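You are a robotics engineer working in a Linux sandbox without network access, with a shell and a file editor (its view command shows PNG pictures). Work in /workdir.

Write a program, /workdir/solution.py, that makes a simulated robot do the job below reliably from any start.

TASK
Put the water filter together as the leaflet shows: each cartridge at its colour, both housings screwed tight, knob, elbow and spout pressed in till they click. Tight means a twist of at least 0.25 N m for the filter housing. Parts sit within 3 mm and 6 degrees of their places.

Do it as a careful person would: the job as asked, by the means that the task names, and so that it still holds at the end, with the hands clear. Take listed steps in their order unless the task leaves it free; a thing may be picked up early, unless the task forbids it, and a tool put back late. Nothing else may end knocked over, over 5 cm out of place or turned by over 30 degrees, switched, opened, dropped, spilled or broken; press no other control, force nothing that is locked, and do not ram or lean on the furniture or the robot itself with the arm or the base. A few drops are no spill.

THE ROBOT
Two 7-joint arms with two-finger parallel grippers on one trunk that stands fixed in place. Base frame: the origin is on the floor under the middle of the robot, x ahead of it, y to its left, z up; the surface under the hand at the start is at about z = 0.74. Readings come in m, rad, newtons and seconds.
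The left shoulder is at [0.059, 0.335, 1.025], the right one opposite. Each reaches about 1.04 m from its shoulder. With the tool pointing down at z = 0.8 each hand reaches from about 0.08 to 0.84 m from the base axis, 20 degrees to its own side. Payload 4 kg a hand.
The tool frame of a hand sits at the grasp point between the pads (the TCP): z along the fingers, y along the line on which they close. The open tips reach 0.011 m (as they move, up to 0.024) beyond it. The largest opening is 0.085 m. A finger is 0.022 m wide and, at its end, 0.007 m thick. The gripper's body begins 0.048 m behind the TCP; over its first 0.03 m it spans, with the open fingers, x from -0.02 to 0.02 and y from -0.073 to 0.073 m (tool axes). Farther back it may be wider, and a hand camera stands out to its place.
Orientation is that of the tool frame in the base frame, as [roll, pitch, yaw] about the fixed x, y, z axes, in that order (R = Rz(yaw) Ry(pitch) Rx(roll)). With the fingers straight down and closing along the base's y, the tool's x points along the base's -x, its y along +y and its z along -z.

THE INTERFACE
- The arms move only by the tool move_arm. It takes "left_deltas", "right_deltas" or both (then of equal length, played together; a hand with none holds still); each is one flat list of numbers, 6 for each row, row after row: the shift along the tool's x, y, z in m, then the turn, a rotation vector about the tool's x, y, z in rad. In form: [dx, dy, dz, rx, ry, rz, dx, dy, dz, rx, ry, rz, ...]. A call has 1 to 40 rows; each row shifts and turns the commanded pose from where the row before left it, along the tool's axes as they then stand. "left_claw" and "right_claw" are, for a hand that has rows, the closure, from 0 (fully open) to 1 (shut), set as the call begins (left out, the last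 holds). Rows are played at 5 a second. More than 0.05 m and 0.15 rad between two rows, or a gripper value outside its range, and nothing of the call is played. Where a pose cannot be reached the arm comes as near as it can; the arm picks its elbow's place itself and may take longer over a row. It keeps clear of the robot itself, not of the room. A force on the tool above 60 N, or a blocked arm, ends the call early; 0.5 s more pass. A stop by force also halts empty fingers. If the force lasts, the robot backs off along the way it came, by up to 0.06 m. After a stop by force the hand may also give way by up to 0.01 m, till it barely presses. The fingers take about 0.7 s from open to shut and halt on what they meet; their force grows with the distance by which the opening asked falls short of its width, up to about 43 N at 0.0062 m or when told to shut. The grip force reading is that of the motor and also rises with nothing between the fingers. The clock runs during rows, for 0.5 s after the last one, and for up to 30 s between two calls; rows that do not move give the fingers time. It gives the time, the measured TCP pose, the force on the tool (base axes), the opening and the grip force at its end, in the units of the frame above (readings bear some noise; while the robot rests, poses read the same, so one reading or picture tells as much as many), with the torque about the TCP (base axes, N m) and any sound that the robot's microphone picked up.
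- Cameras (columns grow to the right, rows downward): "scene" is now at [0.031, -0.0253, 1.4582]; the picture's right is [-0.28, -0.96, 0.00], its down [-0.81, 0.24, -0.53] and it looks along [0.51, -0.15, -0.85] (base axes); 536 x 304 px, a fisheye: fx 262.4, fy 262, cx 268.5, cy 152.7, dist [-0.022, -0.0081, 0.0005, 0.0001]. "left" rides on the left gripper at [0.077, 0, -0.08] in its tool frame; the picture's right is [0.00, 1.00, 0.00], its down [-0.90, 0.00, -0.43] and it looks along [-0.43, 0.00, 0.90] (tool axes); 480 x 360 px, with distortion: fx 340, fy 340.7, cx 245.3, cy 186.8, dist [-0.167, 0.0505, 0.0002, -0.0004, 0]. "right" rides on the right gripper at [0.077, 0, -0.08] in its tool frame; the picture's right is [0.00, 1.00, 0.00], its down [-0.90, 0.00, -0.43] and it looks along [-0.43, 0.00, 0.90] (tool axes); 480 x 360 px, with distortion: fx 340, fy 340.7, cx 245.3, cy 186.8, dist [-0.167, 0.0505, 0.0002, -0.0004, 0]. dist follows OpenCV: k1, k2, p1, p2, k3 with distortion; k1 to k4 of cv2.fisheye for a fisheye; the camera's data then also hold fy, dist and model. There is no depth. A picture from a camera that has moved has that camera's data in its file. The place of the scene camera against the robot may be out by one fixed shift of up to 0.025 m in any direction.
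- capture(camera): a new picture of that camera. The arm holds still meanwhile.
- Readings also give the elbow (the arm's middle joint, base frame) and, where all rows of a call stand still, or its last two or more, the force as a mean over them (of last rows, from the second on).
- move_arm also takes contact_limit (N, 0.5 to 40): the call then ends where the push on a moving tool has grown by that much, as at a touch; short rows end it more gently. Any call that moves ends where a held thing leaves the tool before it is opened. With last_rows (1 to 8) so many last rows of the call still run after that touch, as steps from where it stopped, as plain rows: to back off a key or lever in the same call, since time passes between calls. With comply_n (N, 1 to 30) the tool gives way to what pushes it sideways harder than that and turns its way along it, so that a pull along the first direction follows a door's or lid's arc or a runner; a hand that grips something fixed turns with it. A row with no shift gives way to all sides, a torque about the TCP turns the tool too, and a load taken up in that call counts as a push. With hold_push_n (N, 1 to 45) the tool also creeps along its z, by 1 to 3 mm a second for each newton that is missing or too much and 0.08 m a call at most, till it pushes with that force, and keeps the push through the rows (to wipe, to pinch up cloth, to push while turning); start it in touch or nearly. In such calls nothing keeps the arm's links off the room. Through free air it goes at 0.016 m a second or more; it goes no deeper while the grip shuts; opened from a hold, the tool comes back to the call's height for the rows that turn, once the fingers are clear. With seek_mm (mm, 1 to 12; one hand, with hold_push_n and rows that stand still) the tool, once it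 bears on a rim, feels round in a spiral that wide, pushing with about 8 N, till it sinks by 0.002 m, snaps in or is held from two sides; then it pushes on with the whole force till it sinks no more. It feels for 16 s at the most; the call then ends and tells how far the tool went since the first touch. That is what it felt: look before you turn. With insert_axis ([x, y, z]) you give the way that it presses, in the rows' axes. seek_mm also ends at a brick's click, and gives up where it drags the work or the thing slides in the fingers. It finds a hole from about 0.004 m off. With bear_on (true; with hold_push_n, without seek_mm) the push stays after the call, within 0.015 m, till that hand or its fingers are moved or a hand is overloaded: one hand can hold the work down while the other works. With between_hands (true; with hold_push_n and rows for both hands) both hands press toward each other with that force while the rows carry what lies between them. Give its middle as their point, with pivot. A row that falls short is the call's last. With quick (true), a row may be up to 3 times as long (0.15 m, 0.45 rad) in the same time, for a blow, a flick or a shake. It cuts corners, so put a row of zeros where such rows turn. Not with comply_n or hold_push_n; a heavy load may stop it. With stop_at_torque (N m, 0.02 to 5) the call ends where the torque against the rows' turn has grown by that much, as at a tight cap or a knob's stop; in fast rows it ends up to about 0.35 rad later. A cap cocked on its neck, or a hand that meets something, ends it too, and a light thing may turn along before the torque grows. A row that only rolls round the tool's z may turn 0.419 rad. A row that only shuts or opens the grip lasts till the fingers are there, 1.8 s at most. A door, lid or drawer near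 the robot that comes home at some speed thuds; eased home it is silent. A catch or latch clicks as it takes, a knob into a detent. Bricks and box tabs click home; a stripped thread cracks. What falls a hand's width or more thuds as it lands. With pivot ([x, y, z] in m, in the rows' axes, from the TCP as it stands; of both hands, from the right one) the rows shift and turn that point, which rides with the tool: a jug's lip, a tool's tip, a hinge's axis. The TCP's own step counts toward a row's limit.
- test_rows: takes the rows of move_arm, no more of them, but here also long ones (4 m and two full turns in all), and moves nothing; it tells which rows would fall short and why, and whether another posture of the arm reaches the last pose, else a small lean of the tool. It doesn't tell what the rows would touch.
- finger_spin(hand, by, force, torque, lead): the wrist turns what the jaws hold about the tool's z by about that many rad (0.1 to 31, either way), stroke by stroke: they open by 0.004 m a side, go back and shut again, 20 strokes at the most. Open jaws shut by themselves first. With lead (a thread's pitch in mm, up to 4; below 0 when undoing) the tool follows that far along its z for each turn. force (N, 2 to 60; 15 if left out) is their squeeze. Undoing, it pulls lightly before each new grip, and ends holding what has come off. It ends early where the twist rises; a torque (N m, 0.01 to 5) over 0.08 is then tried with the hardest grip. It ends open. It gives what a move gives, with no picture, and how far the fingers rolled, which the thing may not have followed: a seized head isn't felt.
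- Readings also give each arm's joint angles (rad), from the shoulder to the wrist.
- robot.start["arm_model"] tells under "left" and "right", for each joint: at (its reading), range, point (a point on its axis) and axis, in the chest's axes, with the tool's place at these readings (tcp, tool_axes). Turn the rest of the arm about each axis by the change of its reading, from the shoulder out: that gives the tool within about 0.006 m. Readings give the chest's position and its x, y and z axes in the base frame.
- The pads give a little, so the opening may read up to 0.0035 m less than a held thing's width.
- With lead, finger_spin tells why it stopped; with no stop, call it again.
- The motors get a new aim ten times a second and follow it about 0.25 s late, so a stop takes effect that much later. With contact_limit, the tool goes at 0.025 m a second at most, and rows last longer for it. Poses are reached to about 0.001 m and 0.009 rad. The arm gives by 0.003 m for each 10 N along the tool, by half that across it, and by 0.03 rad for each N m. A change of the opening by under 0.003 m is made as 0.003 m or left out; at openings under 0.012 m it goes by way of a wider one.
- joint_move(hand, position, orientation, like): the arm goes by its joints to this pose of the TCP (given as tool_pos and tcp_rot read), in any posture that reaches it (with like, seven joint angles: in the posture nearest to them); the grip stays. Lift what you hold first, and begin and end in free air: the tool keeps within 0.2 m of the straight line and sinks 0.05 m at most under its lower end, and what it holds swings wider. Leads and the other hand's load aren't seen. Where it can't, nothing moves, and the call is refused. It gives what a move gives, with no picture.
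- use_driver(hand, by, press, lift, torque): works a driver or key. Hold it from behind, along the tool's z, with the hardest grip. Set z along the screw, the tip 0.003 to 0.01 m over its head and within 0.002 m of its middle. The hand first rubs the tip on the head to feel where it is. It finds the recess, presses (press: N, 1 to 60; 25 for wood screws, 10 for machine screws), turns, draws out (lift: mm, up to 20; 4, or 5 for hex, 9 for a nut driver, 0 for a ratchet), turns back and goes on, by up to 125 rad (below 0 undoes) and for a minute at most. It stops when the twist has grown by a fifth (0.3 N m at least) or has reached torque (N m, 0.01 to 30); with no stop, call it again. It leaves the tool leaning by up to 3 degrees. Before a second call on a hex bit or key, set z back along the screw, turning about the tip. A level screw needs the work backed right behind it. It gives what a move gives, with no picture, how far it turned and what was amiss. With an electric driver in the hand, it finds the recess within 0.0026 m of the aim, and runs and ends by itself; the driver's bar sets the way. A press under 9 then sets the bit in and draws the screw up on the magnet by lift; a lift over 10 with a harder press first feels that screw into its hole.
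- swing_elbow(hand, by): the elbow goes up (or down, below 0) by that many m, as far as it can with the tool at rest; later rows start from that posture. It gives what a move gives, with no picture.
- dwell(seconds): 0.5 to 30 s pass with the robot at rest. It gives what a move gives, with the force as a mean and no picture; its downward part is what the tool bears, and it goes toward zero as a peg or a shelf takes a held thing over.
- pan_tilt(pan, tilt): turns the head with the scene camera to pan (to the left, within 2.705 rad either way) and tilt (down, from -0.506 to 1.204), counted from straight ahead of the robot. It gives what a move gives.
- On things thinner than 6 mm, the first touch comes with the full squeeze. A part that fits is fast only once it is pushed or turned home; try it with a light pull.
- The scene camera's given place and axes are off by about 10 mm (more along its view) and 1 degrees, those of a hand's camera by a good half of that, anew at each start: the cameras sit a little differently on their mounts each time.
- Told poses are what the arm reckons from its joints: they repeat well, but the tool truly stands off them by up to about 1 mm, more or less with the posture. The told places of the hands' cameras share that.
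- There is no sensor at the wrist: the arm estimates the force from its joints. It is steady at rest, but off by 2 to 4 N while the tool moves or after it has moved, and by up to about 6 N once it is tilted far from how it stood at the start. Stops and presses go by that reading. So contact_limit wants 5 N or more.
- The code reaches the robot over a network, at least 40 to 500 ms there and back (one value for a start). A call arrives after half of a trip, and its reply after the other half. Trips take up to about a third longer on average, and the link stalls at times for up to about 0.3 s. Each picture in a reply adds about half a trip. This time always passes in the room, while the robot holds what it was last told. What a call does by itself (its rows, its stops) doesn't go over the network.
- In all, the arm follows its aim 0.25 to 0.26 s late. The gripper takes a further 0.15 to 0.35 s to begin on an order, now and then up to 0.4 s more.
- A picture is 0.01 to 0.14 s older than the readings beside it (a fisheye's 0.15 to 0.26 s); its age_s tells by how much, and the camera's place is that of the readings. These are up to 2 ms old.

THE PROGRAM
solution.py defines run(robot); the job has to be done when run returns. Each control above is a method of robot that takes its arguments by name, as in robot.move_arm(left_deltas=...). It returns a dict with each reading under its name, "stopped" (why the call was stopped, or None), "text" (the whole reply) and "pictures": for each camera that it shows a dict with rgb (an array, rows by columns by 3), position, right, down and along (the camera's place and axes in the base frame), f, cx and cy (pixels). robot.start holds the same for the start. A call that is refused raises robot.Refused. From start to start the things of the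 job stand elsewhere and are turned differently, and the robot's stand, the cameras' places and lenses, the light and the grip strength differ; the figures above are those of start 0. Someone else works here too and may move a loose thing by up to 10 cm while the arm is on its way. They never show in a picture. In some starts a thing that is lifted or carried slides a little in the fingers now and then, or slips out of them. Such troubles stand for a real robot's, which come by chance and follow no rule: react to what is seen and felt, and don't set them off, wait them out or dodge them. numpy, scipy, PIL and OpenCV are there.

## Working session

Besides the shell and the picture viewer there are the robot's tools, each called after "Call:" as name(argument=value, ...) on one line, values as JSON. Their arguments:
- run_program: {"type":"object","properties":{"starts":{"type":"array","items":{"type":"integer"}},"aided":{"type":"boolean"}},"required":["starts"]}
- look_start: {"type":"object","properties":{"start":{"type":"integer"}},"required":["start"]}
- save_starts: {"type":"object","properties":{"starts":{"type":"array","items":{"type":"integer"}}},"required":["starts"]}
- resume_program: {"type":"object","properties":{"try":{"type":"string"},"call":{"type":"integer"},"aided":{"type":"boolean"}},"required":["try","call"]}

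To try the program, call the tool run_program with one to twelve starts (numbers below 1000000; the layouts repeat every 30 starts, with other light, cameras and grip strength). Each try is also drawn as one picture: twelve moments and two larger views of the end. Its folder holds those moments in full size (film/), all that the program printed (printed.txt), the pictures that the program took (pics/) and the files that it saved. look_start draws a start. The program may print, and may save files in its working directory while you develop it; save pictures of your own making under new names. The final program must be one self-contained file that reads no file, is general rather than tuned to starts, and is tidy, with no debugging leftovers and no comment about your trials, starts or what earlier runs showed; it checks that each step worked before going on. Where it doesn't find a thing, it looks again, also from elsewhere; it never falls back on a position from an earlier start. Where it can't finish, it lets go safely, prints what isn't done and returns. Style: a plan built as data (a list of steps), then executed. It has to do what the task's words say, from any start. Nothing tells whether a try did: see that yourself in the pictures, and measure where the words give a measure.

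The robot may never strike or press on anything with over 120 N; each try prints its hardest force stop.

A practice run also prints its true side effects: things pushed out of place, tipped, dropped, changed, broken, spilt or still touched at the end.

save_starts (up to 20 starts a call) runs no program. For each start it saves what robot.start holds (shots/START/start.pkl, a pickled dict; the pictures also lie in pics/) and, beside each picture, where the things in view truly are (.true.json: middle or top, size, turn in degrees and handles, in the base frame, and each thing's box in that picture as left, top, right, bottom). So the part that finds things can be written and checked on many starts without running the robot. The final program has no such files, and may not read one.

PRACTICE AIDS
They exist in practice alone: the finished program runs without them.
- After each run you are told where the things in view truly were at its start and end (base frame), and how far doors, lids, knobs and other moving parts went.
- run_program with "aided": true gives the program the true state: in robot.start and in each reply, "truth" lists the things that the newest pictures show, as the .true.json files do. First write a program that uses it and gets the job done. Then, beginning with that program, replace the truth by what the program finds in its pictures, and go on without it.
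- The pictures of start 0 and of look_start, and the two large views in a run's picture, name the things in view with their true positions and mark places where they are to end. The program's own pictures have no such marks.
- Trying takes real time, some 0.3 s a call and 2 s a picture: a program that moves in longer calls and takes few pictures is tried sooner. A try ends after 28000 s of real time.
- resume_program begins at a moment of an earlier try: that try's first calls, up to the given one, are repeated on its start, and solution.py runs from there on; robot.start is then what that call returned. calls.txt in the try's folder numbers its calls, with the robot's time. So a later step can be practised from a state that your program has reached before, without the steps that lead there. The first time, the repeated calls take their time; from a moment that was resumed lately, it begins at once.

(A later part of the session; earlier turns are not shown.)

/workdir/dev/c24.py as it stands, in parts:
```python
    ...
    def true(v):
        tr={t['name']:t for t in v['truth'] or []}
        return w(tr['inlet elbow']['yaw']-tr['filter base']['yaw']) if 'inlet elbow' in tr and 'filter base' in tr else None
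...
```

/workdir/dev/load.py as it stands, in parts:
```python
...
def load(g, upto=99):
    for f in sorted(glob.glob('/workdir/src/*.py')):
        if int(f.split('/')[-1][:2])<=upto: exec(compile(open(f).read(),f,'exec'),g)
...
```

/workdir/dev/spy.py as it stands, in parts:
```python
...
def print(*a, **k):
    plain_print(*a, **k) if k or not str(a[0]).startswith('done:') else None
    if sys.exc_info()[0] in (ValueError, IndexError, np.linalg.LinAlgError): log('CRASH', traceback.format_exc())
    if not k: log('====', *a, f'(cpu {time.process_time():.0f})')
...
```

```bash
cd /workdir && cat src/35_kinds.py src/62_grips.py src/80_plan.py
```

```text
# ---------------------------------------------------------------- the things (mm, z = 0 at each one's foot)

class Kind:
    """The shape of a thing, and the coloured balls that it is looked for by.

    A round thing looks the same however it is turned about its own z; a flat one can only stand upright.
    One with a stem stands in a hole that deep, or else lies on its side with its branch drooping by that angle.
    """

    def __init__(self, name, solids, tints=(), marks=None, round=True, flat=False, stem=0, droop=0.0):
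        self.name, self.shape, self.round, self.flat = name, Solids(solids), round, flat
        self.balls = self.shape.balls(0.04 if flat else 0.007)
        centres, extent = self.shape.T[:, :3, 3], self.shape.extent
        self.middle = ((centres - extent).min(axis=0) + (centres + extent).max(axis=0)) / 2 * (UP if stem else 1)
        probes = Solids(marks).balls(0.022 if flat else 0.012) if marks else self.balls[np.isin(self.balls[:, 4], tints)]
        self.probes = probes if flat else probes[spread_out(probes[:, :3], 18)]
        self.heart = self.probes[:, :3].mean(axis=0)
        self.stem, self.droop = stem / 1000, droop
        self.balls = np.r_[self.balls, self.shape.rims()]
        self.bearing = self.balls[self.balls[:, 2] > self.stem]
        self.drawn = self.shape.edges[~self.shape.box].any()


def lines(points, radius, colour):
    return [item for a, b in zip(points, points[1:]) for item in rod(a, b, radius, colour)]


def oblong(x, y, z):
    return [(x, y, z), (-x, y, z), (-x, -y, z), (x, -y, z), (x, y, z)]


def fence(x, y, low, high, thickness, colour, edges):
    """Four walls round an oblong."""
    return [item for side in (-1, 1) for corner in ((x - thickness, -y, low), (-x, y - thickness, low))
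            for item in block(np.multiply(corner, (side, side, 1)), (side * x, side * y, high), colour, edges)]


TABLE_HEIGHT = 0.74
BOSSES = {"pleated": (-45, 12), "resin": (45, 12)}
STANDS = (190, -115), (185, -35)
INLET, OUTLET, VALVE = (-105, 12), (105, 20), (105, -28)
DECK, BOARD_TOP = 44, 12

BASE = Kind("filter base",
            block((-125, -50, BOARD_TOP), (125, 50, DECK), WHITE, 0)
            + block((19, -43, DECK - 14), (71, -25, DECK + 0.2), ORANGE)
            + [item for x, y in BOSSES.values() for item in post(x, y, DECK, 56, 21, DARK)
               + post(x, y, 56, 76, 4.75, DARK, edges=LIMBS)]
            + post(*INLET, DECK, 60, 10.8, BLUE) + post(*OUTLET, DECK, 60, 11, STEEL)
            + post(*VALVE, DECK, 50, 9, STEEL) + post(*VALVE, 50, 63, 3.5, STEEL, edges=LIMBS),
            marks=[item for x, y in BOSSES.values() for item in post(x, y, 28, 68, 18, DARK)]
            + post(*INLET, 43, 61, 8, BLUE) + rod((22, -34, DECK), (68, -34, DECK), 3, ORANGE)
            + lines([(-45, -34, DECK), (-105, -30, DECK)], 6, WHITE), round=False, flat=True)
BOARD = Kind("parts board",
             block((-300, -160, 0), (300, 120, 11), WOOD, 0) + block((-300, -160, 11), (300, 120, 11.5), MAT)
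             + [block((x - 13.3, y - 13.3, 11), (x + 13.3, y + 13.3, 28), WOOD)[0] for x, y in STANDS]
             + [block((x - 28.4, -115.8, 11), (x + 28.4, -104.2, 19), WOOD)[0] for x in (-255, -170)], (WOOD,),
             round=False, flat=True)
LEAFLET_FACE = pose(about(0, -np.pi / 6))
LEAFLET = Kind("leaflet", block((-211, 0, 0), (211, 55, 305), WHITE, 0, LEAFLET_FACE)
               + block((-211, 110, 0), (211, 197, 200), WHITE, 0),
               marks=Solids(lines([(-201, 0, 276), (-201, 0, 12), (201, 0, 12), (201, 0, 276)], 0.3, BLACK)
                            + lines([(-121, 0, 276), (-121, 0, 12)], 0.3, BLACK)
                            + lines([(-40, 0, 276), (-40, 0, 12)], 0.3, BLACK)
                            + lines([(-201, 0, 144), (80, 0, 144), (80, 0, 12)], 0.3, BLACK)
                            + lines([(-140, 0, 130), (-132, 0, 130), (-136, 0, 136)], 3, BLUE)
                            + lines([(-5, 0, 65), (37, 0, 63)], 2, BLUE)
                            + lines([(146, 0, 55), (160, 0, 55)], 2, ORANGE)).at(LEAFLET_FACE), round=False, flat=True)
TRAY = Kind("tray", block((-107, -142, 0), (107, 142, 4), WOOD, 0) + fence(109, 144, 0, 28, 8, WOOD, 0)
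            + fence(115, 150, 28, 29.5, 10, WOOD, RIMS)
            + block((-85, -110, 0), (85, 110, 55), CLOTH, 0) + post(0, 0, 55, 115, 75, CLOTH, edges=0),
            marks=lines(oblong(105, 135, 28), 1, WOOD) + lines(oblong(126, 161, 28), 1, TABLE)
            + lines(oblong(15, 15, 50), 10, CLOTH), round=False, flat=True)
SEAL = Kind("sealing ring", post(0, 0, 0, 4, 25.75, RED, bore=21.6), (RED,))
PLEATED = Kind("pleated cartridge",
               post(0, 0, 5, 77, 16.7, PLEATS, edges=LIMBS) + post(0, 0, 0, 5, 17, GREY) + post(0, 0, 77, 82, 17, GREY)
               + post(0, 0, 82, 92, 4.7, GREY),
               marks=post(0, 0, 5, 70, 12, PLEATS) + post(0, 0, 76, 84, 14, WHITE) + post(0, 0, 84, 92, 4, WHITE))
RESIN = Kind("resin cartridge", post(0, 0, 0, 82, 16.7, ORANGE) + post(0, 0, 82, 92, 4.6, ORANGE), (ORANGE,))
CENTRER = Kind("centring ring", post(0, 0, 0, 8, 20.9, DARK, bore=5), (DARK,))
HOUSING = Kind("filter housing",
               post(0, 0, 0, 23.5, 26.3, BLUE, bore=22) + post(0, 0, 23.5, 111, 24.4, GLASS), (BLUE,))
KNOB = Kind("valve knob", post(0, 0, 0, 18, 12.4, BLUE), (BLUE,))
ELBOW = Kind("inlet elbow",
             post(0, 0, 0, 14, 4.6, BLUE) + post(0, 0, 14, 28.5, 8.6, BLUE) + post(0, 0, 28.5, 42.5, 7.3, BLUE)
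             + rod((0, 0, 36.8), (-24.5, 0, 36.8), 4.7, BLUE), (BLUE,), round=False, stem=14, droop=0.17)
SPOUT = Kind("swan neck spout",
             post(0, 0, 0, 14, 4.6, STEEL) + post(0, 0, 14, 30, 8.7, STEEL)
             + post(0, 0, 30, 99.5, 3.8, STEEL, edges=LIMBS) + post(48, 0, 88.5, 99.5, 3.8, STEEL)
             + bend((24, 0, 99.5), (-1, 0, 0), (0, 0, 1), 24, (np.arange(8) + 0.5) * np.pi / 8, 7.6, STEEL),
             (STEEL,), round=False, stem=14)


# ---------------------------------------------------------------- ways to hold and to fit the parts

SPINS = pose(about(2, np.arange(24) * np.pi / 12))
Grip = namedtuple("Grip", "T width opening")

# The pads, width apart and this deep from their tips, pinch the part at this height on its z or so far aside (mm).
# The tool leans from that z by each of the tilts (degrees), about the line on which the jaws close.
# Leaning pads that only press are set off by corner, so that their lower corner comes over the part's middle.
# All this holds in each of the turns, which are frames in the part.
Hold = namedtuple("Hold", "width height depth tilts cost aside corner turns", defaults=(0.0, 0.0, 0.0, SPINS))


def room_in(solids, poses, balls):
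    """The least room between some solids and a set of balls, for each pose of these."""
    return (solids.distance(apply(poses, balls[:, :3]), 0.06) - balls[:, 3]).min(axis=-1)


def can_grip(kind, T, width, opening):
    """For tool poses in a part's frame: whether the open hand gets there, and then only the pads touch the part."""
    pads_shut = pad_balls(width)
    fits = room_in(kind.shape, T, hand_balls(width)[len(pads_shut):]) > 0.002
    if opening > width:
        for pad in np.split(pads_shut, 2):
            fits &= np.abs(room_in(kind.shape, T, pad) - 0.0007) < 0.0018
        for back in (0.0, 0.012, 0.03):
            fits[fits] = room_in(kind.shape, backed(T[fits], back), hand_balls(opening)) > 0.003
    return fits


def foot_hidden(T):
    """A cost for a tool pose, in a part's frame, whose camera looks down along the part and misses its foot."""
    return 3 * max(0.5 - angle_between(place(T, mm(*HAND_CAMERA)), UP), 0)


class Grips:
    """Tool poses in a part's frame: a row for each way to hold it and, if it is round, a column for each turn."""

    def __init__(self, kind, holds, gaps=(12, 5)):
        self.kind, rows = kind, []
        for hold, gap in product(holds, gaps):
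            width, opening = mm(hold.width, hold.width + 2 * gap)
            tilts = np.radians(sorted({side * tilt for tilt in hold.tilts for side in (-1, 1)} - {-180}))
            R = about(1, tilts) @ about(0, np.pi)
            pinch = mm(*((-hold.corner * np.sign(t), hold.aside, hold.height + 5.3 * abs(np.sin(t))) for t in tilts))
            T = hold.turns @ pose(R, pinch - (fingertip(width) - hold.depth / 1000) * R[:, :, 2])[:, None]
            T = T if kind.round else T.reshape(-1, 1, 4, 4)
            rows += [(t, (width, opening), hold.cost + 0.3 * (gap < gaps[0]) + foot_hidden(t[0]))
                     for t in T[can_grip(kind, T[:, 0], width, opening)]]
        self.T, self.jaws, self.cost = map(np.array, zip(*rows))

    def one(self, row, column):
        return Grip(self.T[row, column], *self.jaws[row])

    def levelled(self, T):
        """The same grips, turned a little so that some close level on a part that lies at this pose."""
        x, y, z = T[2, :3]
        out = copy(self)
        out.T = pose(about(2, wrapped(len(SPINS) * np.arctan2(y, x)) / len(SPINS) * (abs(z) < 0.9))) @ self.T
        return out

    def varied(self, T, chance, count=9000):
        """Less neat grips for a part that lies awkwardly: slid along the pads and turned about the pinch."""
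        tools = T @ self.T
        rows, columns = chance.choice(np.argwhere((tools[..., 2, 2] < -0.3) & (np.abs(tools[..., 2, 1]) < 0.4)), count).T
        step = chance.uniform(-1, 1, (count, 6)) * (0.006, 0, 0.0025, 0.13, 0.5, 0.13)
        out = copy(self)
        out.T, out.jaws = nudged(self.T[rows, columns], step, 0.018 * UP)[:, None], self.jaws[rows]
        out.cost = self.cost[rows] + np.linalg.norm(step * (60, 0, 100, 3, 0.5, 3), axis=1)
        keep = np.zeros(count, bool)
        for jaws in np.unique(out.jaws, axis=0):
            same = np.all(out.jaws == jaws, axis=1)
            keep[same] = can_grip(self.kind, out.T[same, 0], *jaws)
        out.T, out.jaws, out.cost = out.T[keep], out.jaws[keep], out.cost[keep]
        return out


class Fitting:
    """How a kind of part goes to its seat; heights in mm above the seat.

    It meets a guide at each of its entries, counts as in once it has sunk so far, and is let go at rest by opening
    the jaws by release. If it is a push fit, the grip may push it with that force, and the fingertips press it so.
    """

    def __init__(self, kind, holds, entries, sunk, rest=0, release=10, push=0, presses=None, gaps=(12, 5), room=0.7):
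        self.kind, self.holds, self.gaps, self.push, self.presses = kind, holds, gaps, push, presses
        self.entries, (self.sunk, self.rest, self.release, self.room) = mm(*entries), mm(sunk, rest, release, room)

    @cached_property
    def grips(self):
        return Grips(self.kind, self.holds, self.gaps)

    def way_in(self, tool):
        """The way of a tool that has this pose when its part is seated: down from above, and back."""
        resting = shifted(tool, self.rest * UP)
        return [shifted(tool, (self.entries[0] + 0.04) * UP), shifted(tool, self.entries[-1] * UP), resting,
                backed(resting, 0.03), backed(resting, 0.075)]

    def way_out(self, tool):
        """The way of a tool that grips a part at this pose: in along the fingers, and up."""
        return [backed(tool, 0.1), backed(tool, 0.035), tool, shifted(tool, max(self.entries[0] + 0.03, 0.09) * UP)]


def from_above(width, height, depth=5.7, steepest=40, **more):
    return [Hold(width, height, depth, (tilt,), 0.012 * tilt, **more) for tilt in range(0, steepest + 1, 10)]


def pressing(top, width=0):
    return from_above(width, top + 5.7, corner=6.5)


SIDEWAYS = 45, 60, 75, 90
CARTRIDGE_HOLDS = from_above(33.6, 66, 14) + [Hold(33.6, height, 13, SIDEWAYS) for height in (22, 42, 60)]
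FITTINGS = {fitting.kind: fitting for fitting in (
    Fitting(SEAL, [Hold(6.5, 6.7, 5.7, (tilt,), 0.2 * tilt, side * 22.3) for tilt, side in product((0, 4, 8, 15), (-1, 1))],
            (17,), 25, rest=23.5, release=6.3, gaps=(7.5,), room=-3),
    Fitting(PLEATED, CARTRIDGE_HOLDS, (18,), 6),
    Fitting(RESIN, CARTRIDGE_HOLDS, (18,), 6),
    Fitting(CENTRER, from_above(41.8, 7, steepest=60), (10,), 8.5, push=28, presses=pressing(8, 15)),
    Fitting(HOUSING, from_above(48.5, 90, 14) + [Hold(48.5, height, 16, SIDEWAYS) for height in (42, 62, 82)],
            (102, 10), 8.2, rest=6),
    Fitting(KNOB, from_above(24.8, 10)
            + [Hold(24.8, 5, 10, (45, 60, 90, 120, 150, 180), 0.3),
               Hold(18, 4, 8, (0,), 1.5, turns=SPINS @ pose(about(0, np.pi / 2), mm(0, 0, 9)))], (13,), 6,
            push=30, presses=pressing(18)),
    Fitting(ELBOW, from_above(17.2, 23) + from_above(14.6, 36.5)
            + [Hold(17.2, 21.5, 5.5, (50, 60), 0.4), Hold(17.2, 11, 5.5, (80, 90, 100, 110, 120)),
               Hold(17.2, 10, 3.5, (80, 90, 100, 110, 120), 0.3), Hold(9.2, 1, 5.7, (135, 160, 180), 0.5),
               Hold(42.5, -4, 6, range(15, 180, 15), 0.3, turns=pose(about(1, -np.pi / 2), mm(0, 0, 21.25)) @ SPINS)],
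            (14,), 9, presses=pressing(42.5)),
    Fitting(SPOUT, [Hold(7.8, 40, 7, (20, 30, 40, 50, 60, 75)), Hold(7.8, 65, 3.5, (60, 90, 120), 0.8),
                    Hold(7.8, 85, 8, (0, 15), 1.2)], (14,), 9, rest=6))}


def rated(hand, tools, jaws, way, obstacles, steepest, room=0.0007):
    """Costs of tool poses (n, m, 4, 4) with the way that each stands for; jaws are each row's shut and open width."""
    tilt = angle_between(tools[..., :3, 2], -UP)
    cost, jaws = np.full(tilt.shape, np.inf), np.asarray(jaws)
    for shut, opened in np.unique(jaws, axis=0):
        chosen = np.all(jaws == (shut, opened), axis=1)[:, None] & (tilt < steepest)
        if chosen.any():
            cost[chosen] = hand.rate(way(tools[chosen]), np.r_[pad_balls(shut), hand_balls(opened)], obstacles, room)
    return cost + 0.35 * tilt ** 2


def cheapest(cost):
    return np.unravel_index(cost.argmin(), cost.shape)


class Planner:
    """Chooses hands and grips that bring a part of some kind to its seat, at once or from hand to hand."""

    def __init__(self, hands, fitting, seat):
        self.hands, self.fitting, self.seat, self.grips = hands, fitting, seat, fitting.grips
        self.seat_costs = {}

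    def seating(self, hand, tools, widths, obstacles):
        jaws = np.c_[widths, widths + self.fitting.release]
        return rated(hand, self.seat @ tools, jaws, self.fitting.way_in, obstacles, 1.65, self.fitting.room)

    def best_seating(self, hand, grip, obstacles):
        """The cost and the tool's pose for seating a part that is held with this grip."""
        tools = (SPINS if self.fitting.kind.round else SPINS[:1]) @ grip.T
        cost = self.seating(hand, tools[None], np.array([grip.width]), obstacles)[0]
        return cost.min(), self.seat @ tools[cost.argmin()]

    def row_costs(self, hand, obstacles):
        """What it costs this hand to seat the part with each row of the grips."""
        if hand not in self.seat_costs:
            self.seat_costs[hand] = self.seating(hand, self.grips.T, self.grips.jaws[:, 0], obstacles).min(axis=1)
        return self.seat_costs[hand]

    def best_taking(self, taker, held, obstacles):
        """The cost and the grip with which a hand takes over a part that is held like this, and seats it."""
        loose = held.width + self.fitting.release
        giver = Solids(hand_solids(held.T, held.width) + hand_solids(backed(held.T, 0.003), loose))
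        costs = self.row_costs(taker, obstacles) + self.grips.cost + 1.5
        best = np.inf, None
        for row in np.argsort(costs):
            if costs[row] >= best[0]:
                break
            tools, balls = self.grips.T[row], np.r_[tuple(map(hand_balls, self.grips.jaws[row]))]
            room = room_in(giver, np.array([backed(tools, back) for back in (0.0, 0.015, 0.04)]), balls).min(axis=0)
            cost = costs[row] + np.where(room > 0.0025, 100 * np.maximum(0.01 - room, 0), np.inf)
            if cost.min() < best[0]:
                best = cost.min(), self.grips.one(row, cost.argmin())
        return best

    def picking(self, hand, T, grips, obstacles, patience=np.inf):
        """What it costs this hand to pick a part up from this pose with each grip; patience is how often one may fail."""
        tools = T @ grips.T
        cost = rated(hand, tools, grips.jaws, self.fitting.way_out, obstacles, 1.1, 0.0)
        failures = sum(np.exp(-2 * np.sum(((tools - tool) * (1, 1, 1, 40)) ** 2, axis=(-1, -2))) for tool in hand.shunned)
        return np.where(failures > patience, np.inf, cost + 3 * failures + grips.cost[:, None] + 2 * tools[..., 2, 1] ** 2)

    def best_pick(self, T, obstacles):
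        """The cost, the hand and the grip of the best pick from this pose that leads to the seat."""
        grips = self.grips.levelled(T)
        picks = {hand: self.picking(hand, T, grips, obstacles, 1.5) for hand in self.hands}
        best = np.inf, None, None
        for hand, cost in picks.items():
            total = cost + self.row_costs(hand, obstacles)[:, None]
            if total.min() < best[0]:
                best = total.min(), hand, grips.one(*cheapest(total))
        for (hand, cost), taker in zip(picks.items(), self.hands[::-1]):
            for row in np.argsort(cost.min(axis=1))[:8]:
                if cost[row].min() + self.row_costs(taker, obstacles).min() + 1.5 >= best[0]:
                    break
                grip = grips.one(row, cost[row].argmin())
                total = cost[row].min() + self.best_taking(taker, grip, obstacles)[0]
                if total < best[0]:
                    best = total, hand, grip
        return best

    def any_pick(self, T, obstacles, chance):
        """The cost, the hand and the grip of a pick that at least gets the part out of where it lies."""
        best = np.inf, None, None
        for grips, hand in product((self.grips.levelled(T), self.grips.varied(T, chance)), self.hands):
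            cost = self.picking(hand, T, grips, obstacles)
            if cost.min(initial=np.inf) < best[0]:
                best = cost.min(), hand, grips.one(*cheapest(cost))
        return best


# ---------------------------------------------------------------- the plan

# A seat is given in the base's frame (mm). A fastened part counts as home only after its click, press or twist.
Step = namedtuple("Step", "title kind seat finish fastened", defaults=(None, False))
WHITE_BOSS, ORANGE_BOSS = BOSSES["pleated"], BOSSES["resin"]
PLAN = [
    Step("sealing ring round the white boss", SEAL, (*WHITE_BOSS, DECK), Job.slip_down),
    Step("sealing ring round the orange boss", SEAL, (*ORANGE_BOSS, DECK), Job.slip_down),
    Step("pleated cartridge on the white boss", PLEATED, (*WHITE_BOSS, 58)),
    Step("resin cartridge on the orange boss", RESIN, (*ORANGE_BOSS, 58)),
    Step("centring ring on the pleated cartridge", CENTRER, (*WHITE_BOSS, 140), Job.press_home, True),
    Step("centring ring on the resin cartridge", CENTRER, (*ORANGE_BOSS, 140), Job.press_home, True),
    Step("housing screwed over the pleated cartridge", HOUSING, (*WHITE_BOSS, 48), Job.screw_tight, True),
    Step("housing screwed over the resin cartridge", HOUSING, (*ORANGE_BOSS, 48), Job.screw_tight, True),
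    Step("knob clicked onto the valve", KNOB, (*VALVE, 50), Job.press_home, True),
    Step("elbow clicked into the blue port", ELBOW, (*INLET, 46), Job.press_home, True),
    Step("spout clicked into the chrome port", SPOUT, (*OUTLET, 46), Job.push_home, True),
]
ATTEMPTS = 10


def persist(job, title, action, attempts):
    """Tries an action, which is told the attempt's number, till it passes its own checks."""
    for attempt in range(attempts):
        try:
            job.recover()
            action(attempt)
            return True
        except (Mishap, job.robot.Refused, ValueError, IndexError) as trouble:
            print(f"{title}: {trouble}")
    return False


def run(robot):
    job, to_do = Job(robot), list(PLAN)
    if persist(job, "survey", lambda attempt: job.survey(), 2):
        while to_do and persist(job, to_do[0].title, lambda attempt: job.advance(to_do[0], attempt % 3 == 2), ATTEMPTS):
            print("done:", to_do.pop(0).title)
    persist(job, "hands clear", lambda attempt: job.withdraw(), 3)
    for step in to_do:
        print("not done:", step.title)
```

```bash
cd /workdir && cat src/60_motion.py; cat dev/c14.py; ls runs | tail -30
```

```text
# ---------------------------------------------------------------- motion

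SWIVELS = (0.0, 0.45, 0.9)
TRUNK = post(0, 0, 0, 1200, 200, BLACK) + post(0, 0, 1200, 1580, 130, BLACK)


class Mishap(Exception):
    """Something did not go as planned; the step has to be taken up anew."""


class NoWay(Mishap):
    """A hand finds no way to where it should go, and has not moved."""


class Moved(Mishap):
    """A part has been seen clearly, but in another place than the plan was made for."""


def tool_pose(reading, side):
    return pose(Rotation.from_euler("xyz", reading[side + "_tcp_rot"]).as_matrix(), reading[side + "_tool_pos"])


class Hand:
    """One arm with its gripper and camera.

    While it holds a part, grip is the tool's pose in that part's frame with the jaws' widths.
    Its refuge is a free pose that it can return to along a straight line, and idle the force that it read there.
    It shuns the poses in which it has failed to pick something up.
    """

    def __init__(self, robot, side, readings):
        start = robot.start
        self.robot, self.side, self.readings = robot, side, readings
        self.arm = Arm(start["arm_model"][side], pose(np.transpose(start["chest axes"]), start["chest position"]))
        self.outward = np.sign(self.arm.shoulder[1])
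        self.camera = Camera(start["pictures"][side])
        self.mount = inverse(self.T) @ View(self.camera, start["pictures"][side]).told
        self.part = self.grip = self.refuge = None
        self.opening, self.clicks, self.idle, self.shunned = FULL_OPENING, 0, self.force, []

    @property
    def T(self):
        return tool_pose(self.readings, self.side)

    @property
    def q(self):
        return np.array(self.readings[self.side + "_joint angles"])

    @property
    def width(self):
        return float(np.clip(self.readings[self.side + "_gripper_width"], 0.0, FULL_OPENING))

    @property
    def force(self):
        return np.array(self.readings[self.side + "_wrist_force"])

    @property
    def torque(self):
        return np.array(self.readings[self.side + "_ft_torque"])

    def solids(self):
        """The hand and its arm, as something that hides things and stands in the other arm's way."""
        _, elbow, wrist = self.arm.forward(self.q)
        links = rod(1000 * self.arm.shoulder, 1000 * elbow, 55, BLACK) + rod(1000 * elbow, 1000 * wrist, 50, BLACK)
        return hand_solids(self.T, self.width) + links

    def balls(self):
        """Balls, in the tool's frame, that fill the hand and what it holds."""
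        own = hand_balls(self.width)
        return own if self.part is None else np.r_[own, carried(inverse(self.grip.T), self.part.kind.balls)]

    def faces(self, point):
        """Whether a point lies near enough before the camera to be measured."""
        p = place(inverse(self.T @ self.mount), point)
        return p[2] < 0.35 and self.camera.inside(self.camera.project(p), -60)

    # Planning.

    def gaps(self, T, elbow, wrist, balls, obstacles):
        """The room round each of the hand's balls and along the arm, for a stack of postures."""
        along = np.array([0.0, 0.2, 0.4, 0.6, 0.8, 1.0])[:, None]
        links = elbow[..., None, :] + along * (wrist - elbow)[..., None, :]
        small = balls[:, 3] < 0.015
        return np.concatenate([obstacles.distance(apply(T, balls[small, :3]), 0.05) - balls[small, 3],
                               obstacles.distance(apply(T, balls[~small, :3])) - balls[~small, 3] - 0.003,
                               obstacles.distance(links) - 0.06], axis=-1)

    def postures(self, paths):
        """For straight paths of tool poses (n, k, 4, 4): the cost of the best posture, its joints, elbow and wrist."""
        q, elbow, wrist, spare = (np.array(a) for a in zip(*(self.arm.sketch(paths, self.outward * swivel)
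                                                             for swivel in SWIVELS)))
        margin = np.minimum(self.arm.margin(q), np.abs(q[..., 5]) - 0.1).min(axis=-1)
        spare, jump = spare.min(axis=-1), np.abs(np.diff(q, axis=-2, prepend=q[..., :1, :])).max(axis=(-1, -2))
        cost = (np.maximum(0.6 - margin, 0) + 15 * np.maximum(0.04 - spare, 0) + 2 * np.maximum(1 - spare / 0.025, 0) ** 2
                + 0.1 * jump + 0.04 * np.abs(q[..., 0, :] - self.q).max(axis=-1)
                + 0.1 * np.abs(np.array(SWIVELS) - 0.4)[:, None])
        cost[(margin < 0.15) | (spare < 0.008) | (jump > 1.2)] = np.inf
        pick = cost.argmin(axis=0), np.arange(len(paths))
        return cost[pick], q[pick], elbow[pick], wrist[pick]

    def rate(self, path, balls, obstacles, room=0.0007):
        """A cost for each of n paths, given as a list of stacks (n, 4, 4); endless where one cannot be followed."""
        paths, balls = np.stack(path, axis=1), balls[np.argsort(balls[:, 3])]
        cost, _, elbow, wrist = self.postures(paths)
        usable, fine = np.flatnonzero(np.isfinite(cost)), np.sum(balls[:, 3] < 0.004)
        for chunk in np.array_split(usable, len(usable) // 150 + 1):
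            gaps = self.gaps(paths[chunk], elbow[chunk], wrist[chunk], balls, obstacles).min(axis=1)
            crowding = np.sum(np.maximum(1 - (gaps - room) / (0.007 + max(room, 0)), 0) ** 2, axis=1)
            cost[chunk] += np.where(gaps.min(axis=1, initial=1.0) > room, 0.25 * np.sqrt(crowding), np.inf)
            cost[chunk] += 3 * np.maximum(1 - gaps[:, fine:].min(axis=1) / 0.01, 0) ** 2
            cost[chunk] += 25 * (0.04 - gaps[:, -6:].min(axis=1))
        return cost

    def route(self, goal, obstacles, chance):
        """Joint angles to pass on a way to the goal, found by growing a tree from either end.

        The way keeps clear of each group of obstacles, and comes close to one only where an end is close to it.
        """
        balls = self.balls()

        def room(q):
            return np.transpose([self.gaps(*self.arm.forward(q), balls, group).min(axis=-1) for group in obstacles])

        def free(a, b):
            q = np.linspace(a, b, int(np.linalg.norm((b - a) * [6, 6, 5, 5, 3, 3, 1]) / 0.1) + 3)
            from_ends = np.linalg.norm(q[:, None] - ends, axis=2, keepdims=True)
            needed = np.minimum(0.022, (end_room - 0.003 + 0.04 * from_ends).min(axis=1))
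            return all(np.all(room(q[k::6]) > needed[k::6]) for k in (2, 5, 0, 3, 1, 4) if k < len(q))

        def sprout(q, towards):
            """A posture near q: with the tool higher up, or on the way to another one."""
            if chance.random() < 0.6:
                T = self.arm.forward(q)[0]
                step = chance.normal(size=3) * 0.025 + chance.uniform(0, 0.15) * UP
                return self.arm.solve(backed(shifted(T, step), chance.uniform(-0.03, 0.06)), q)
            q = q + chance.random(7) * chance.random() * (towards - q)
            return q + chance.normal(size=7) * chance.uniform(0.03, 0.3) * [0.5, 0.5, 0.5, 0.7, 1, 1, 1]

        ends = np.array([self.q, goal])
        end_room = room(ends)
        trees = [[[q]] for q in ends]
        way = list(ends) if free(*ends) else None
        for turn in range(600):
            if way:
                break
            own, other = trees[turn % 2], trees[1 - turn % 2]
            stem = own[chance.integers(len(own))]
            aim = sprout(stem[-1], ends[1 - turn % 2])
            if aim is None or self.arm.margin(aim) < 0.1 or self.arm.sketch(self.arm.forward(aim)[0])[3] < 0.01:
                continue
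            if free(stem[-1], aim):
                own.append(stem + [aim])
                nearest = sorted(other, key=lambda branch: np.linalg.norm(branch[-1] - aim))[:2]
                way = next(((own[-1] + branch[::-1])[::1 if turn % 2 == 0 else -1]
                            for branch in (other[0], *nearest) if free(aim, branch[-1])), None)
        if not way:
            raise NoWay(f"no free way for the {self.side} hand")
        legs = []
        while len(way) > 1:
            way = way[next(k for k in range(len(way) - 1, 0, -1) if k == 1 or free(way[0], way[k])):]
            legs.append(way[0])
        return legs

    # Moving.

    def call(self, control, **arguments):
        reply = getattr(self.robot, control)(**arguments)
        self.readings.update(reply)
        part, click = self.part, "snap" in str(reply.get("heard"))
        self.clicks += click
        if part:
            part.T, part.fast = self.T @ inverse(self.grip.T), part.fast or click
            if self.width < self.grip.width - 0.0045:
                self.part = None
                part.lose()
                raise Mishap(f"the {part.kind.name} slipped out of the fingers")
        return reply

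    def rows(self, rows, **options):
        return self.call("move_arm", **{self.side + "_deltas": np.ravel(rows).tolist()}, **options)

    def swing(self, q, splits=4):
        """Goes straight through the joints' space, in legs that keep the tool near a straight line."""
        tools = self.arm.forward(np.linspace(self.q, q, 11))[0]
        track, T = tools[:, :3, 3], tools[-1]
        bow = np.linalg.norm(track - np.linspace(track[0], track[-1], 11), axis=1).max()
        if bow < 0.12 and track[:, 2].min() > min(track[0, 2], track[-1, 2]) - 0.03 or not splits:
            try:
                reply = self.call("joint_move", hand=self.side, position=T[:3, 3].tolist(), like=list(map(float, q)),
                                  orientation=Rotation.from_matrix(T[:3, :3]).as_euler("xyz").tolist())
            except self.robot.Refused:
                reply = None if splits else self.play(tools[1:], 0.03)
            if reply and reply["stopped"]:
                raise Mishap(f"the {self.side} arm was stopped: {reply['stopped']}")
            if reply:
                return
        self.swing((self.q + q) / 2, splits - 1)
        self.swing(q, splits - 1)

    def play(self, poses, step, turn=0.14, **options):
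        """Moves the tool through these poses along straight lines, in rows no longer than step and turn."""
        rows, A = [], self.T
        for B in poses:
            shift, spin = np.split(difference(A, B), 2)
            n = int(max(np.linalg.norm(shift) / step, np.linalg.norm(spin) / turn)) + 1
            rows += [np.r_[shift @ rotation(spin * k / n) / n, spin / n] for k in range(n)]
            A = B
        for first in range(0, len(rows), 40):
            reply = self.rows(rows[first:first + 40], **options)
            if reply["stopped"]:
                break
        return reply

    def slide(self, T, within=0.002, step=0.03):
        """Moves straight to a pose through free air, and makes up for what is missing."""
        for _ in range(3):
            reply = self.play([T], step)
            if reply["stopped"] and (self.part or "left the tool" not in reply["stopped"]):
                raise Mishap(f"the {self.side} arm was stopped: {reply['stopped']}")
            error = np.linalg.norm(difference(self.T, T) * [1, 1, 1, 0.05, 0.05, 0.05])
            if error < within:
                return
        if error > 0.005:
            raise Mishap(f"the {self.side} hand fell short of its aim")

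    def retreat(self):
        self.slide(self.refuge, within=0.012)

    def feel(self, *poses, step=0.005, force=8.0):
        """Moves through poses till something is touched; returns how far short of the last one that was."""
        self.play(poses, step, contact_limit=force)
        return np.linalg.norm(self.T[:3, 3] - poses[-1][:3, 3])

    def seek(self):
        """Feels round in a small spiral for the way down."""
        self.rows(np.zeros((6, 6)), hold_push_n=9.0, seek_mm=3.5, insert_axis=(-self.T[2, :3]).tolist())

    def ease(self):
        """Gives way till the tool bears little more than it did in free air."""
        for _ in range(3):
            load = self.force - self.idle
            if np.linalg.norm(load) > 7.0:
                self.rows(np.r_[0.0003 * load @ self.T[:3, :3], 0, 0, 0])

    def push(self, most):
        """Presses straight down, ever harder, till something clicks or the force is that great, and eases off."""
        aim, clicks, width = self.T, self.clicks, self.width
        for _ in range(40):
            load = self.force - self.idle
            if self.clicks > clicks or load[2] > most or self.width < width - 0.002:
                break
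            shift = np.r_[0.0001 * load[:2], -0.0015]
            if self.rows(np.r_[shift @ aim[:3, :3], 0, 0, 0])["stopped"]:
                return
            aim = shifted(aim, shift)
        self.rows(np.r_[difference(aim, self.T)[:3], 0, 0, 0])

    def giving_way(self, rest):
        """The row that takes the level load off the tool which has come on since it read this force."""
        return np.r_[0.00013 * ((self.force - rest) * (1, 1, 0)) @ self.T[:3, :3], 0, 0, 0]

    def shut(self, width):
        """Grips something that should be this wide."""
        self.rows(np.zeros(6), **{self.side + "_claw": 1.0})
        if abs(self.width - width) > 0.004:
            raise Mishap(f"the {self.side} hand closed to {1000 * self.width:.0f} mm, not to {1000 * width:.0f} mm")

    def jaws(self, width):
        self.opening = width
        self.rows(np.zeros(6), **{self.side + "_claw": float(np.clip(1 - width / FULL_OPENING, 0, 1))})
"""spout yaw errors (relative to the base's) by stage"""
from rl import *
def yaw(T): return np.degrees(np.arctan2(T[1,0],T[0,0]))
def w(a): return (a+180)%360-180
for run in sys.argv[2:]:
  for d in sorted(glob.glob(f'../runs/{run}_start*')):
    R=Run(run+':'+d.split('start')[-1]); out=[]; best={}; be=0; fin=''
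    for f in R.follows:
        tr=[t for v in f['views'] for t in R.views[v[0]]['truth'] or []]
        if f['kind']=='filter base':
            b=[t for t in tr if t['name']=='filter base']
            if b and f['share']>.5: be=w(yaw(f['out'])-b[-1]['yaw']); by=b[-1]['yaw']
        elif sys.argv[1] in f['kind'] and any(s in f['where'] for s in ('line_up','true_up','inspect')):
            s=[t for t in tr if t['name']==f['kind']]
            if not s: continue
            k=tuple(v[0] for v in f['views'])
            if k not in best or f['share']>best[k][0]: best[k]=(f['share'],'T' if 'true_up' in f['where'] else 'I' if 'inspect' in f['where'] else 'm',w(yaw(f['out'])-s[-1]['yaw'])-be); fin=w(s[-1]['yaw']-by)
    print(d[-3:],' '.join(f'{b}{c:+.1f}' for a,b,c in list(best.values())[:9]),'| final',fin)
023_start283
023_start284
024_start276
024_start283
024_start284
024_start289
025_start300
025_start301
025_start302
025_start303
025_start304
025_start305
025_start306
025_start307
025_start308
025_start309
026_start310
026_start311
026_start312
026_start313
026_start314
026_start315
026_start316
026_start317
026_start318
026_start319
027_start306
027_start313
027_start318
027_start319
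```

```bash
cd /workdir && ls runs/026_start318 && wc -l runs/026_start318/calls.txt && tail -75 runs/026_start318/calls.txt | cut -c1-260; head -5 runs/026_start318/calls.txt | cut -c1-300
```

```text
calls.txt
film
film.png
pics
printed.txt
solution.py
693 runs/026_start318/calls.txt
619 1287.8 s move_arm
620 1288.7 s move_arm
621 1289.6 s move_arm
622 1290.4 s move_arm
623 1291.3 s move_arm
624 1292.6 s move_arm
625 1294.8 s joint_move
626 1295.1 s capture
627 1295.4 s capture
628 1305.0 s joint_move
629 1306.5 s move_arm
630 1310.6 s joint_move
631 1312.8 s joint_move
632 1313.0 s capture
633 1316.8 s move_arm
634 1317.0 s capture
635 1319.6 s move_arm
636 1321.1 s move_arm
637 1322.5 s move_arm
638 1325.8 s joint_move
639 1332.8 s joint_move
640 1333.0 s capture
641 1333.2 s capture
642 1339.7 s move_arm
643 1339.9 s capture
644 1340.2 s capture
645 1344.6 s move_arm
646 1347.1 s joint_move
647 1349.9 s joint_move
648 1350.1 s capture
649 1353.0 s move_arm
650 1353.2 s capture
651 1356.2 s move_arm
652 1356.4 s capture
653 1358.6 s move_arm
654 1360.0 s move_arm
655 1369.5 s move_arm
656 1370.4 s move_arm
657 1372.4 s move_arm
658 1373.3 s move_arm
659 1375.0 s move_arm
660 1376.0 s move_arm
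661 1378.5 s joint_move
662 1380.1 s joint_move
663 1380.3 s capture
664 1380.5 s capture
665 1389.5 s joint_move
666 1390.6 s move_arm
667 1392.2 s joint_move
668 1392.4 s capture
669 1397.5 s move_arm
670 1398.9 s move_arm
671 1400.0 s move_arm
672 1400.9 s move_arm
673 1401.8 s move_arm
674 1402.6 s move_arm
675 1403.5 s move_arm
676 1404.4 s move_arm
677 1405.2 s move_arm
678 1406.1 s move_arm
679 1407.0 s move_arm
680 1407.8 s move_arm
681 1408.7 s move_arm
682 1409.5 s move_arm
683 1410.4 s move_arm
684 1411.3 s move_arm
685 1412.6 s move_arm
686 1413.8 s move_arm
687 1417.5 s joint_move
688 1417.7 s capture
689 1418.0 s capture
690 1426.0 s joint_move
691 1427.7 s joint_move
692 1430.2 s joint_move
693 1432.7 s joint_move
1 1.2 s move_arm
2 2.9 s joint_move
3 3.1 s capture
4 6.2 s joint_move
5 6.3 s capture
```

```bash
cd /workdir && cat runs/026_start318/printed.txt | tail -5; cat src/00_head.py src/10_geometry.py | head -120; python3 - <<'EOF'
import json,glob
f=sorted(glob.glob('/workdir/shots/*/*.true.json')+glob.glob('/workdir/shots/*/pics/*.true.json'))[:1]
print(f); d=json.load(open(f[0])); d=d if isinstance(d,list) else d.get('things',d)
for t in d:
    if 'spout' in str(t) or 'base' in str(t): print(t)
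EOF
ls runs/026_start318/pics | tail -8
```

```text
done: housing screwed over the pleated cartridge
done: housing screwed over the resin cartridge
done: knob clicked onto the valve
done: elbow clicked into the blue port
done: spout clicked into the chrome port
"""Assembles the water filter as its leaflet shows."""
from collections import namedtuple
from copy import copy
from functools import cached_property
from itertools import compress, product

import cv2
import numpy as np
from scipy.spatial.transform import Rotation

# ---------------------------------------------------------------- geometry

UP = np.array([0.0, 0.0, 1.0])


def unit(v):
    v = np.asarray(v, float)
    return v / np.maximum(np.linalg.norm(v, axis=-1, keepdims=True), 1e-12)


def rotation(vec):
    """Rotation matrices of rotation vectors, of any leading shape."""
    vec = np.asarray(vec, float)
    return Rotation.from_rotvec(vec.reshape(-1, 3)).as_matrix().reshape(vec.shape[:-1] + (3, 3))


def about(axis, angle):
    """Rotations about one axis, given as 0, 1 or 2."""
    return rotation(np.asarray(angle, float)[..., None] * np.eye(3)[axis])


def pose(R=None, p=(0.0, 0.0, 0.0)):
    R = np.eye(3) if R is None else np.asarray(R, float)
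    p = np.asarray(p, float)
    T = np.zeros(np.broadcast_shapes(R.shape[:-2], p.shape[:-1]) + (4, 4))
    T[..., :3, :3], T[..., :3, 3], T[..., 3, 3] = R, p, 1.0
    return T


def inverse(T):
    R = np.swapaxes(T[..., :3, :3], -1, -2)
    return pose(R, -(R @ T[..., :3, 3:])[..., 0])


def apply(T, points):
    """Points (n, 3) carried by a pose or by a stack of poses."""
    return np.asarray(points, float) @ np.swapaxes(T[..., :3, :3], -1, -2) + T[..., None, :3, 3]


def place(T, point):
    return T[..., :3, :3] @ np.asarray(point, float) + T[..., :3, 3]


def shifted(T, shift):
    """The pose moved along the base's axes."""
    return pose(T[..., :3, :3], T[..., :3, 3] + shift)


def backed(T, distance):
    """The pose drawn back along its own z."""
    return shifted(T, -distance * T[..., :3, 2])


def nudged(T, step, centre=(0.0, 0.0, 0.0)):
    """The pose after a shift and a turn (six numbers, own axes) about its own point centre."""
    step = np.asarray(step, float)
    R = rotation(step[..., 3:])
    return T @ pose(R, step[..., :3] + centre - R @ np.asarray(centre, float))


def difference(A, B):
    """The step that nudges pose A to pose B."""
    D = inverse(A) @ B
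    return np.r_[D[:3, 3], Rotation.from_matrix(D[:3, :3]).as_rotvec()]


def frame(z, x=None):
    """Axes with this z, and with x as near to the given one as may be."""
    z = unit(z)
    x = np.eye(3)[np.argmin(np.abs(z), axis=-1)] if x is None else np.asarray(x, float)
    x = unit(x - z * np.sum(x * z, axis=-1, keepdims=True))
    return np.stack([x, np.cross(z, x), np.broadcast_to(z, x.shape)], axis=-1)


def angle_between(a, b):
    return np.arccos(np.clip(np.sum(unit(a) * unit(b), axis=-1), -1.0, 1.0))


def wrapped(angle):
    return (angle + np.pi) % (2 * np.pi) - np.pi


def spread_out(points, most):
    """The numbers of so many points that lie far from each other."""
    out, gaps = [], np.linalg.norm(points - points.mean(axis=0), axis=1)
    while len(out) < min(most, len(points)):
        out.append(gaps.argmax())
        gaps = np.minimum(gaps if len(out) > 1 else np.inf, np.linalg.norm(points - points[out[-1]], axis=1))
    return out


def mm(*values):
    return np.array(values, float) / 1000.0


['/workdir/shots/0/pics/000_left.true.json']
{'name': 'swan neck spout', 'centre': [0.626, -0.2, 0.817], 'size': [0.061, 0.018, 0.128], 'yaw': -90.0, 'tilt': 4, 'foot_top_z': [0.751, 0.883]}
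{'name': 'filter base', 'centre': [0.661, 0.01, 0.784], 'size': [0.25, 0.1, 0.064], 'yaw': -90.0, 'tilt': 0, 'foot_top_z': [0.752, 0.816], 'box': [-10, 189, 194, 267]}
718_left.json
718_left.png
722_right.json
722_right.png
742_right.json
742_right.png
743_left.json
743_left.png
```

```bash
cd /workdir && cmp solution.py /tmp/solution_026.py && echo same
```

```text
same
```

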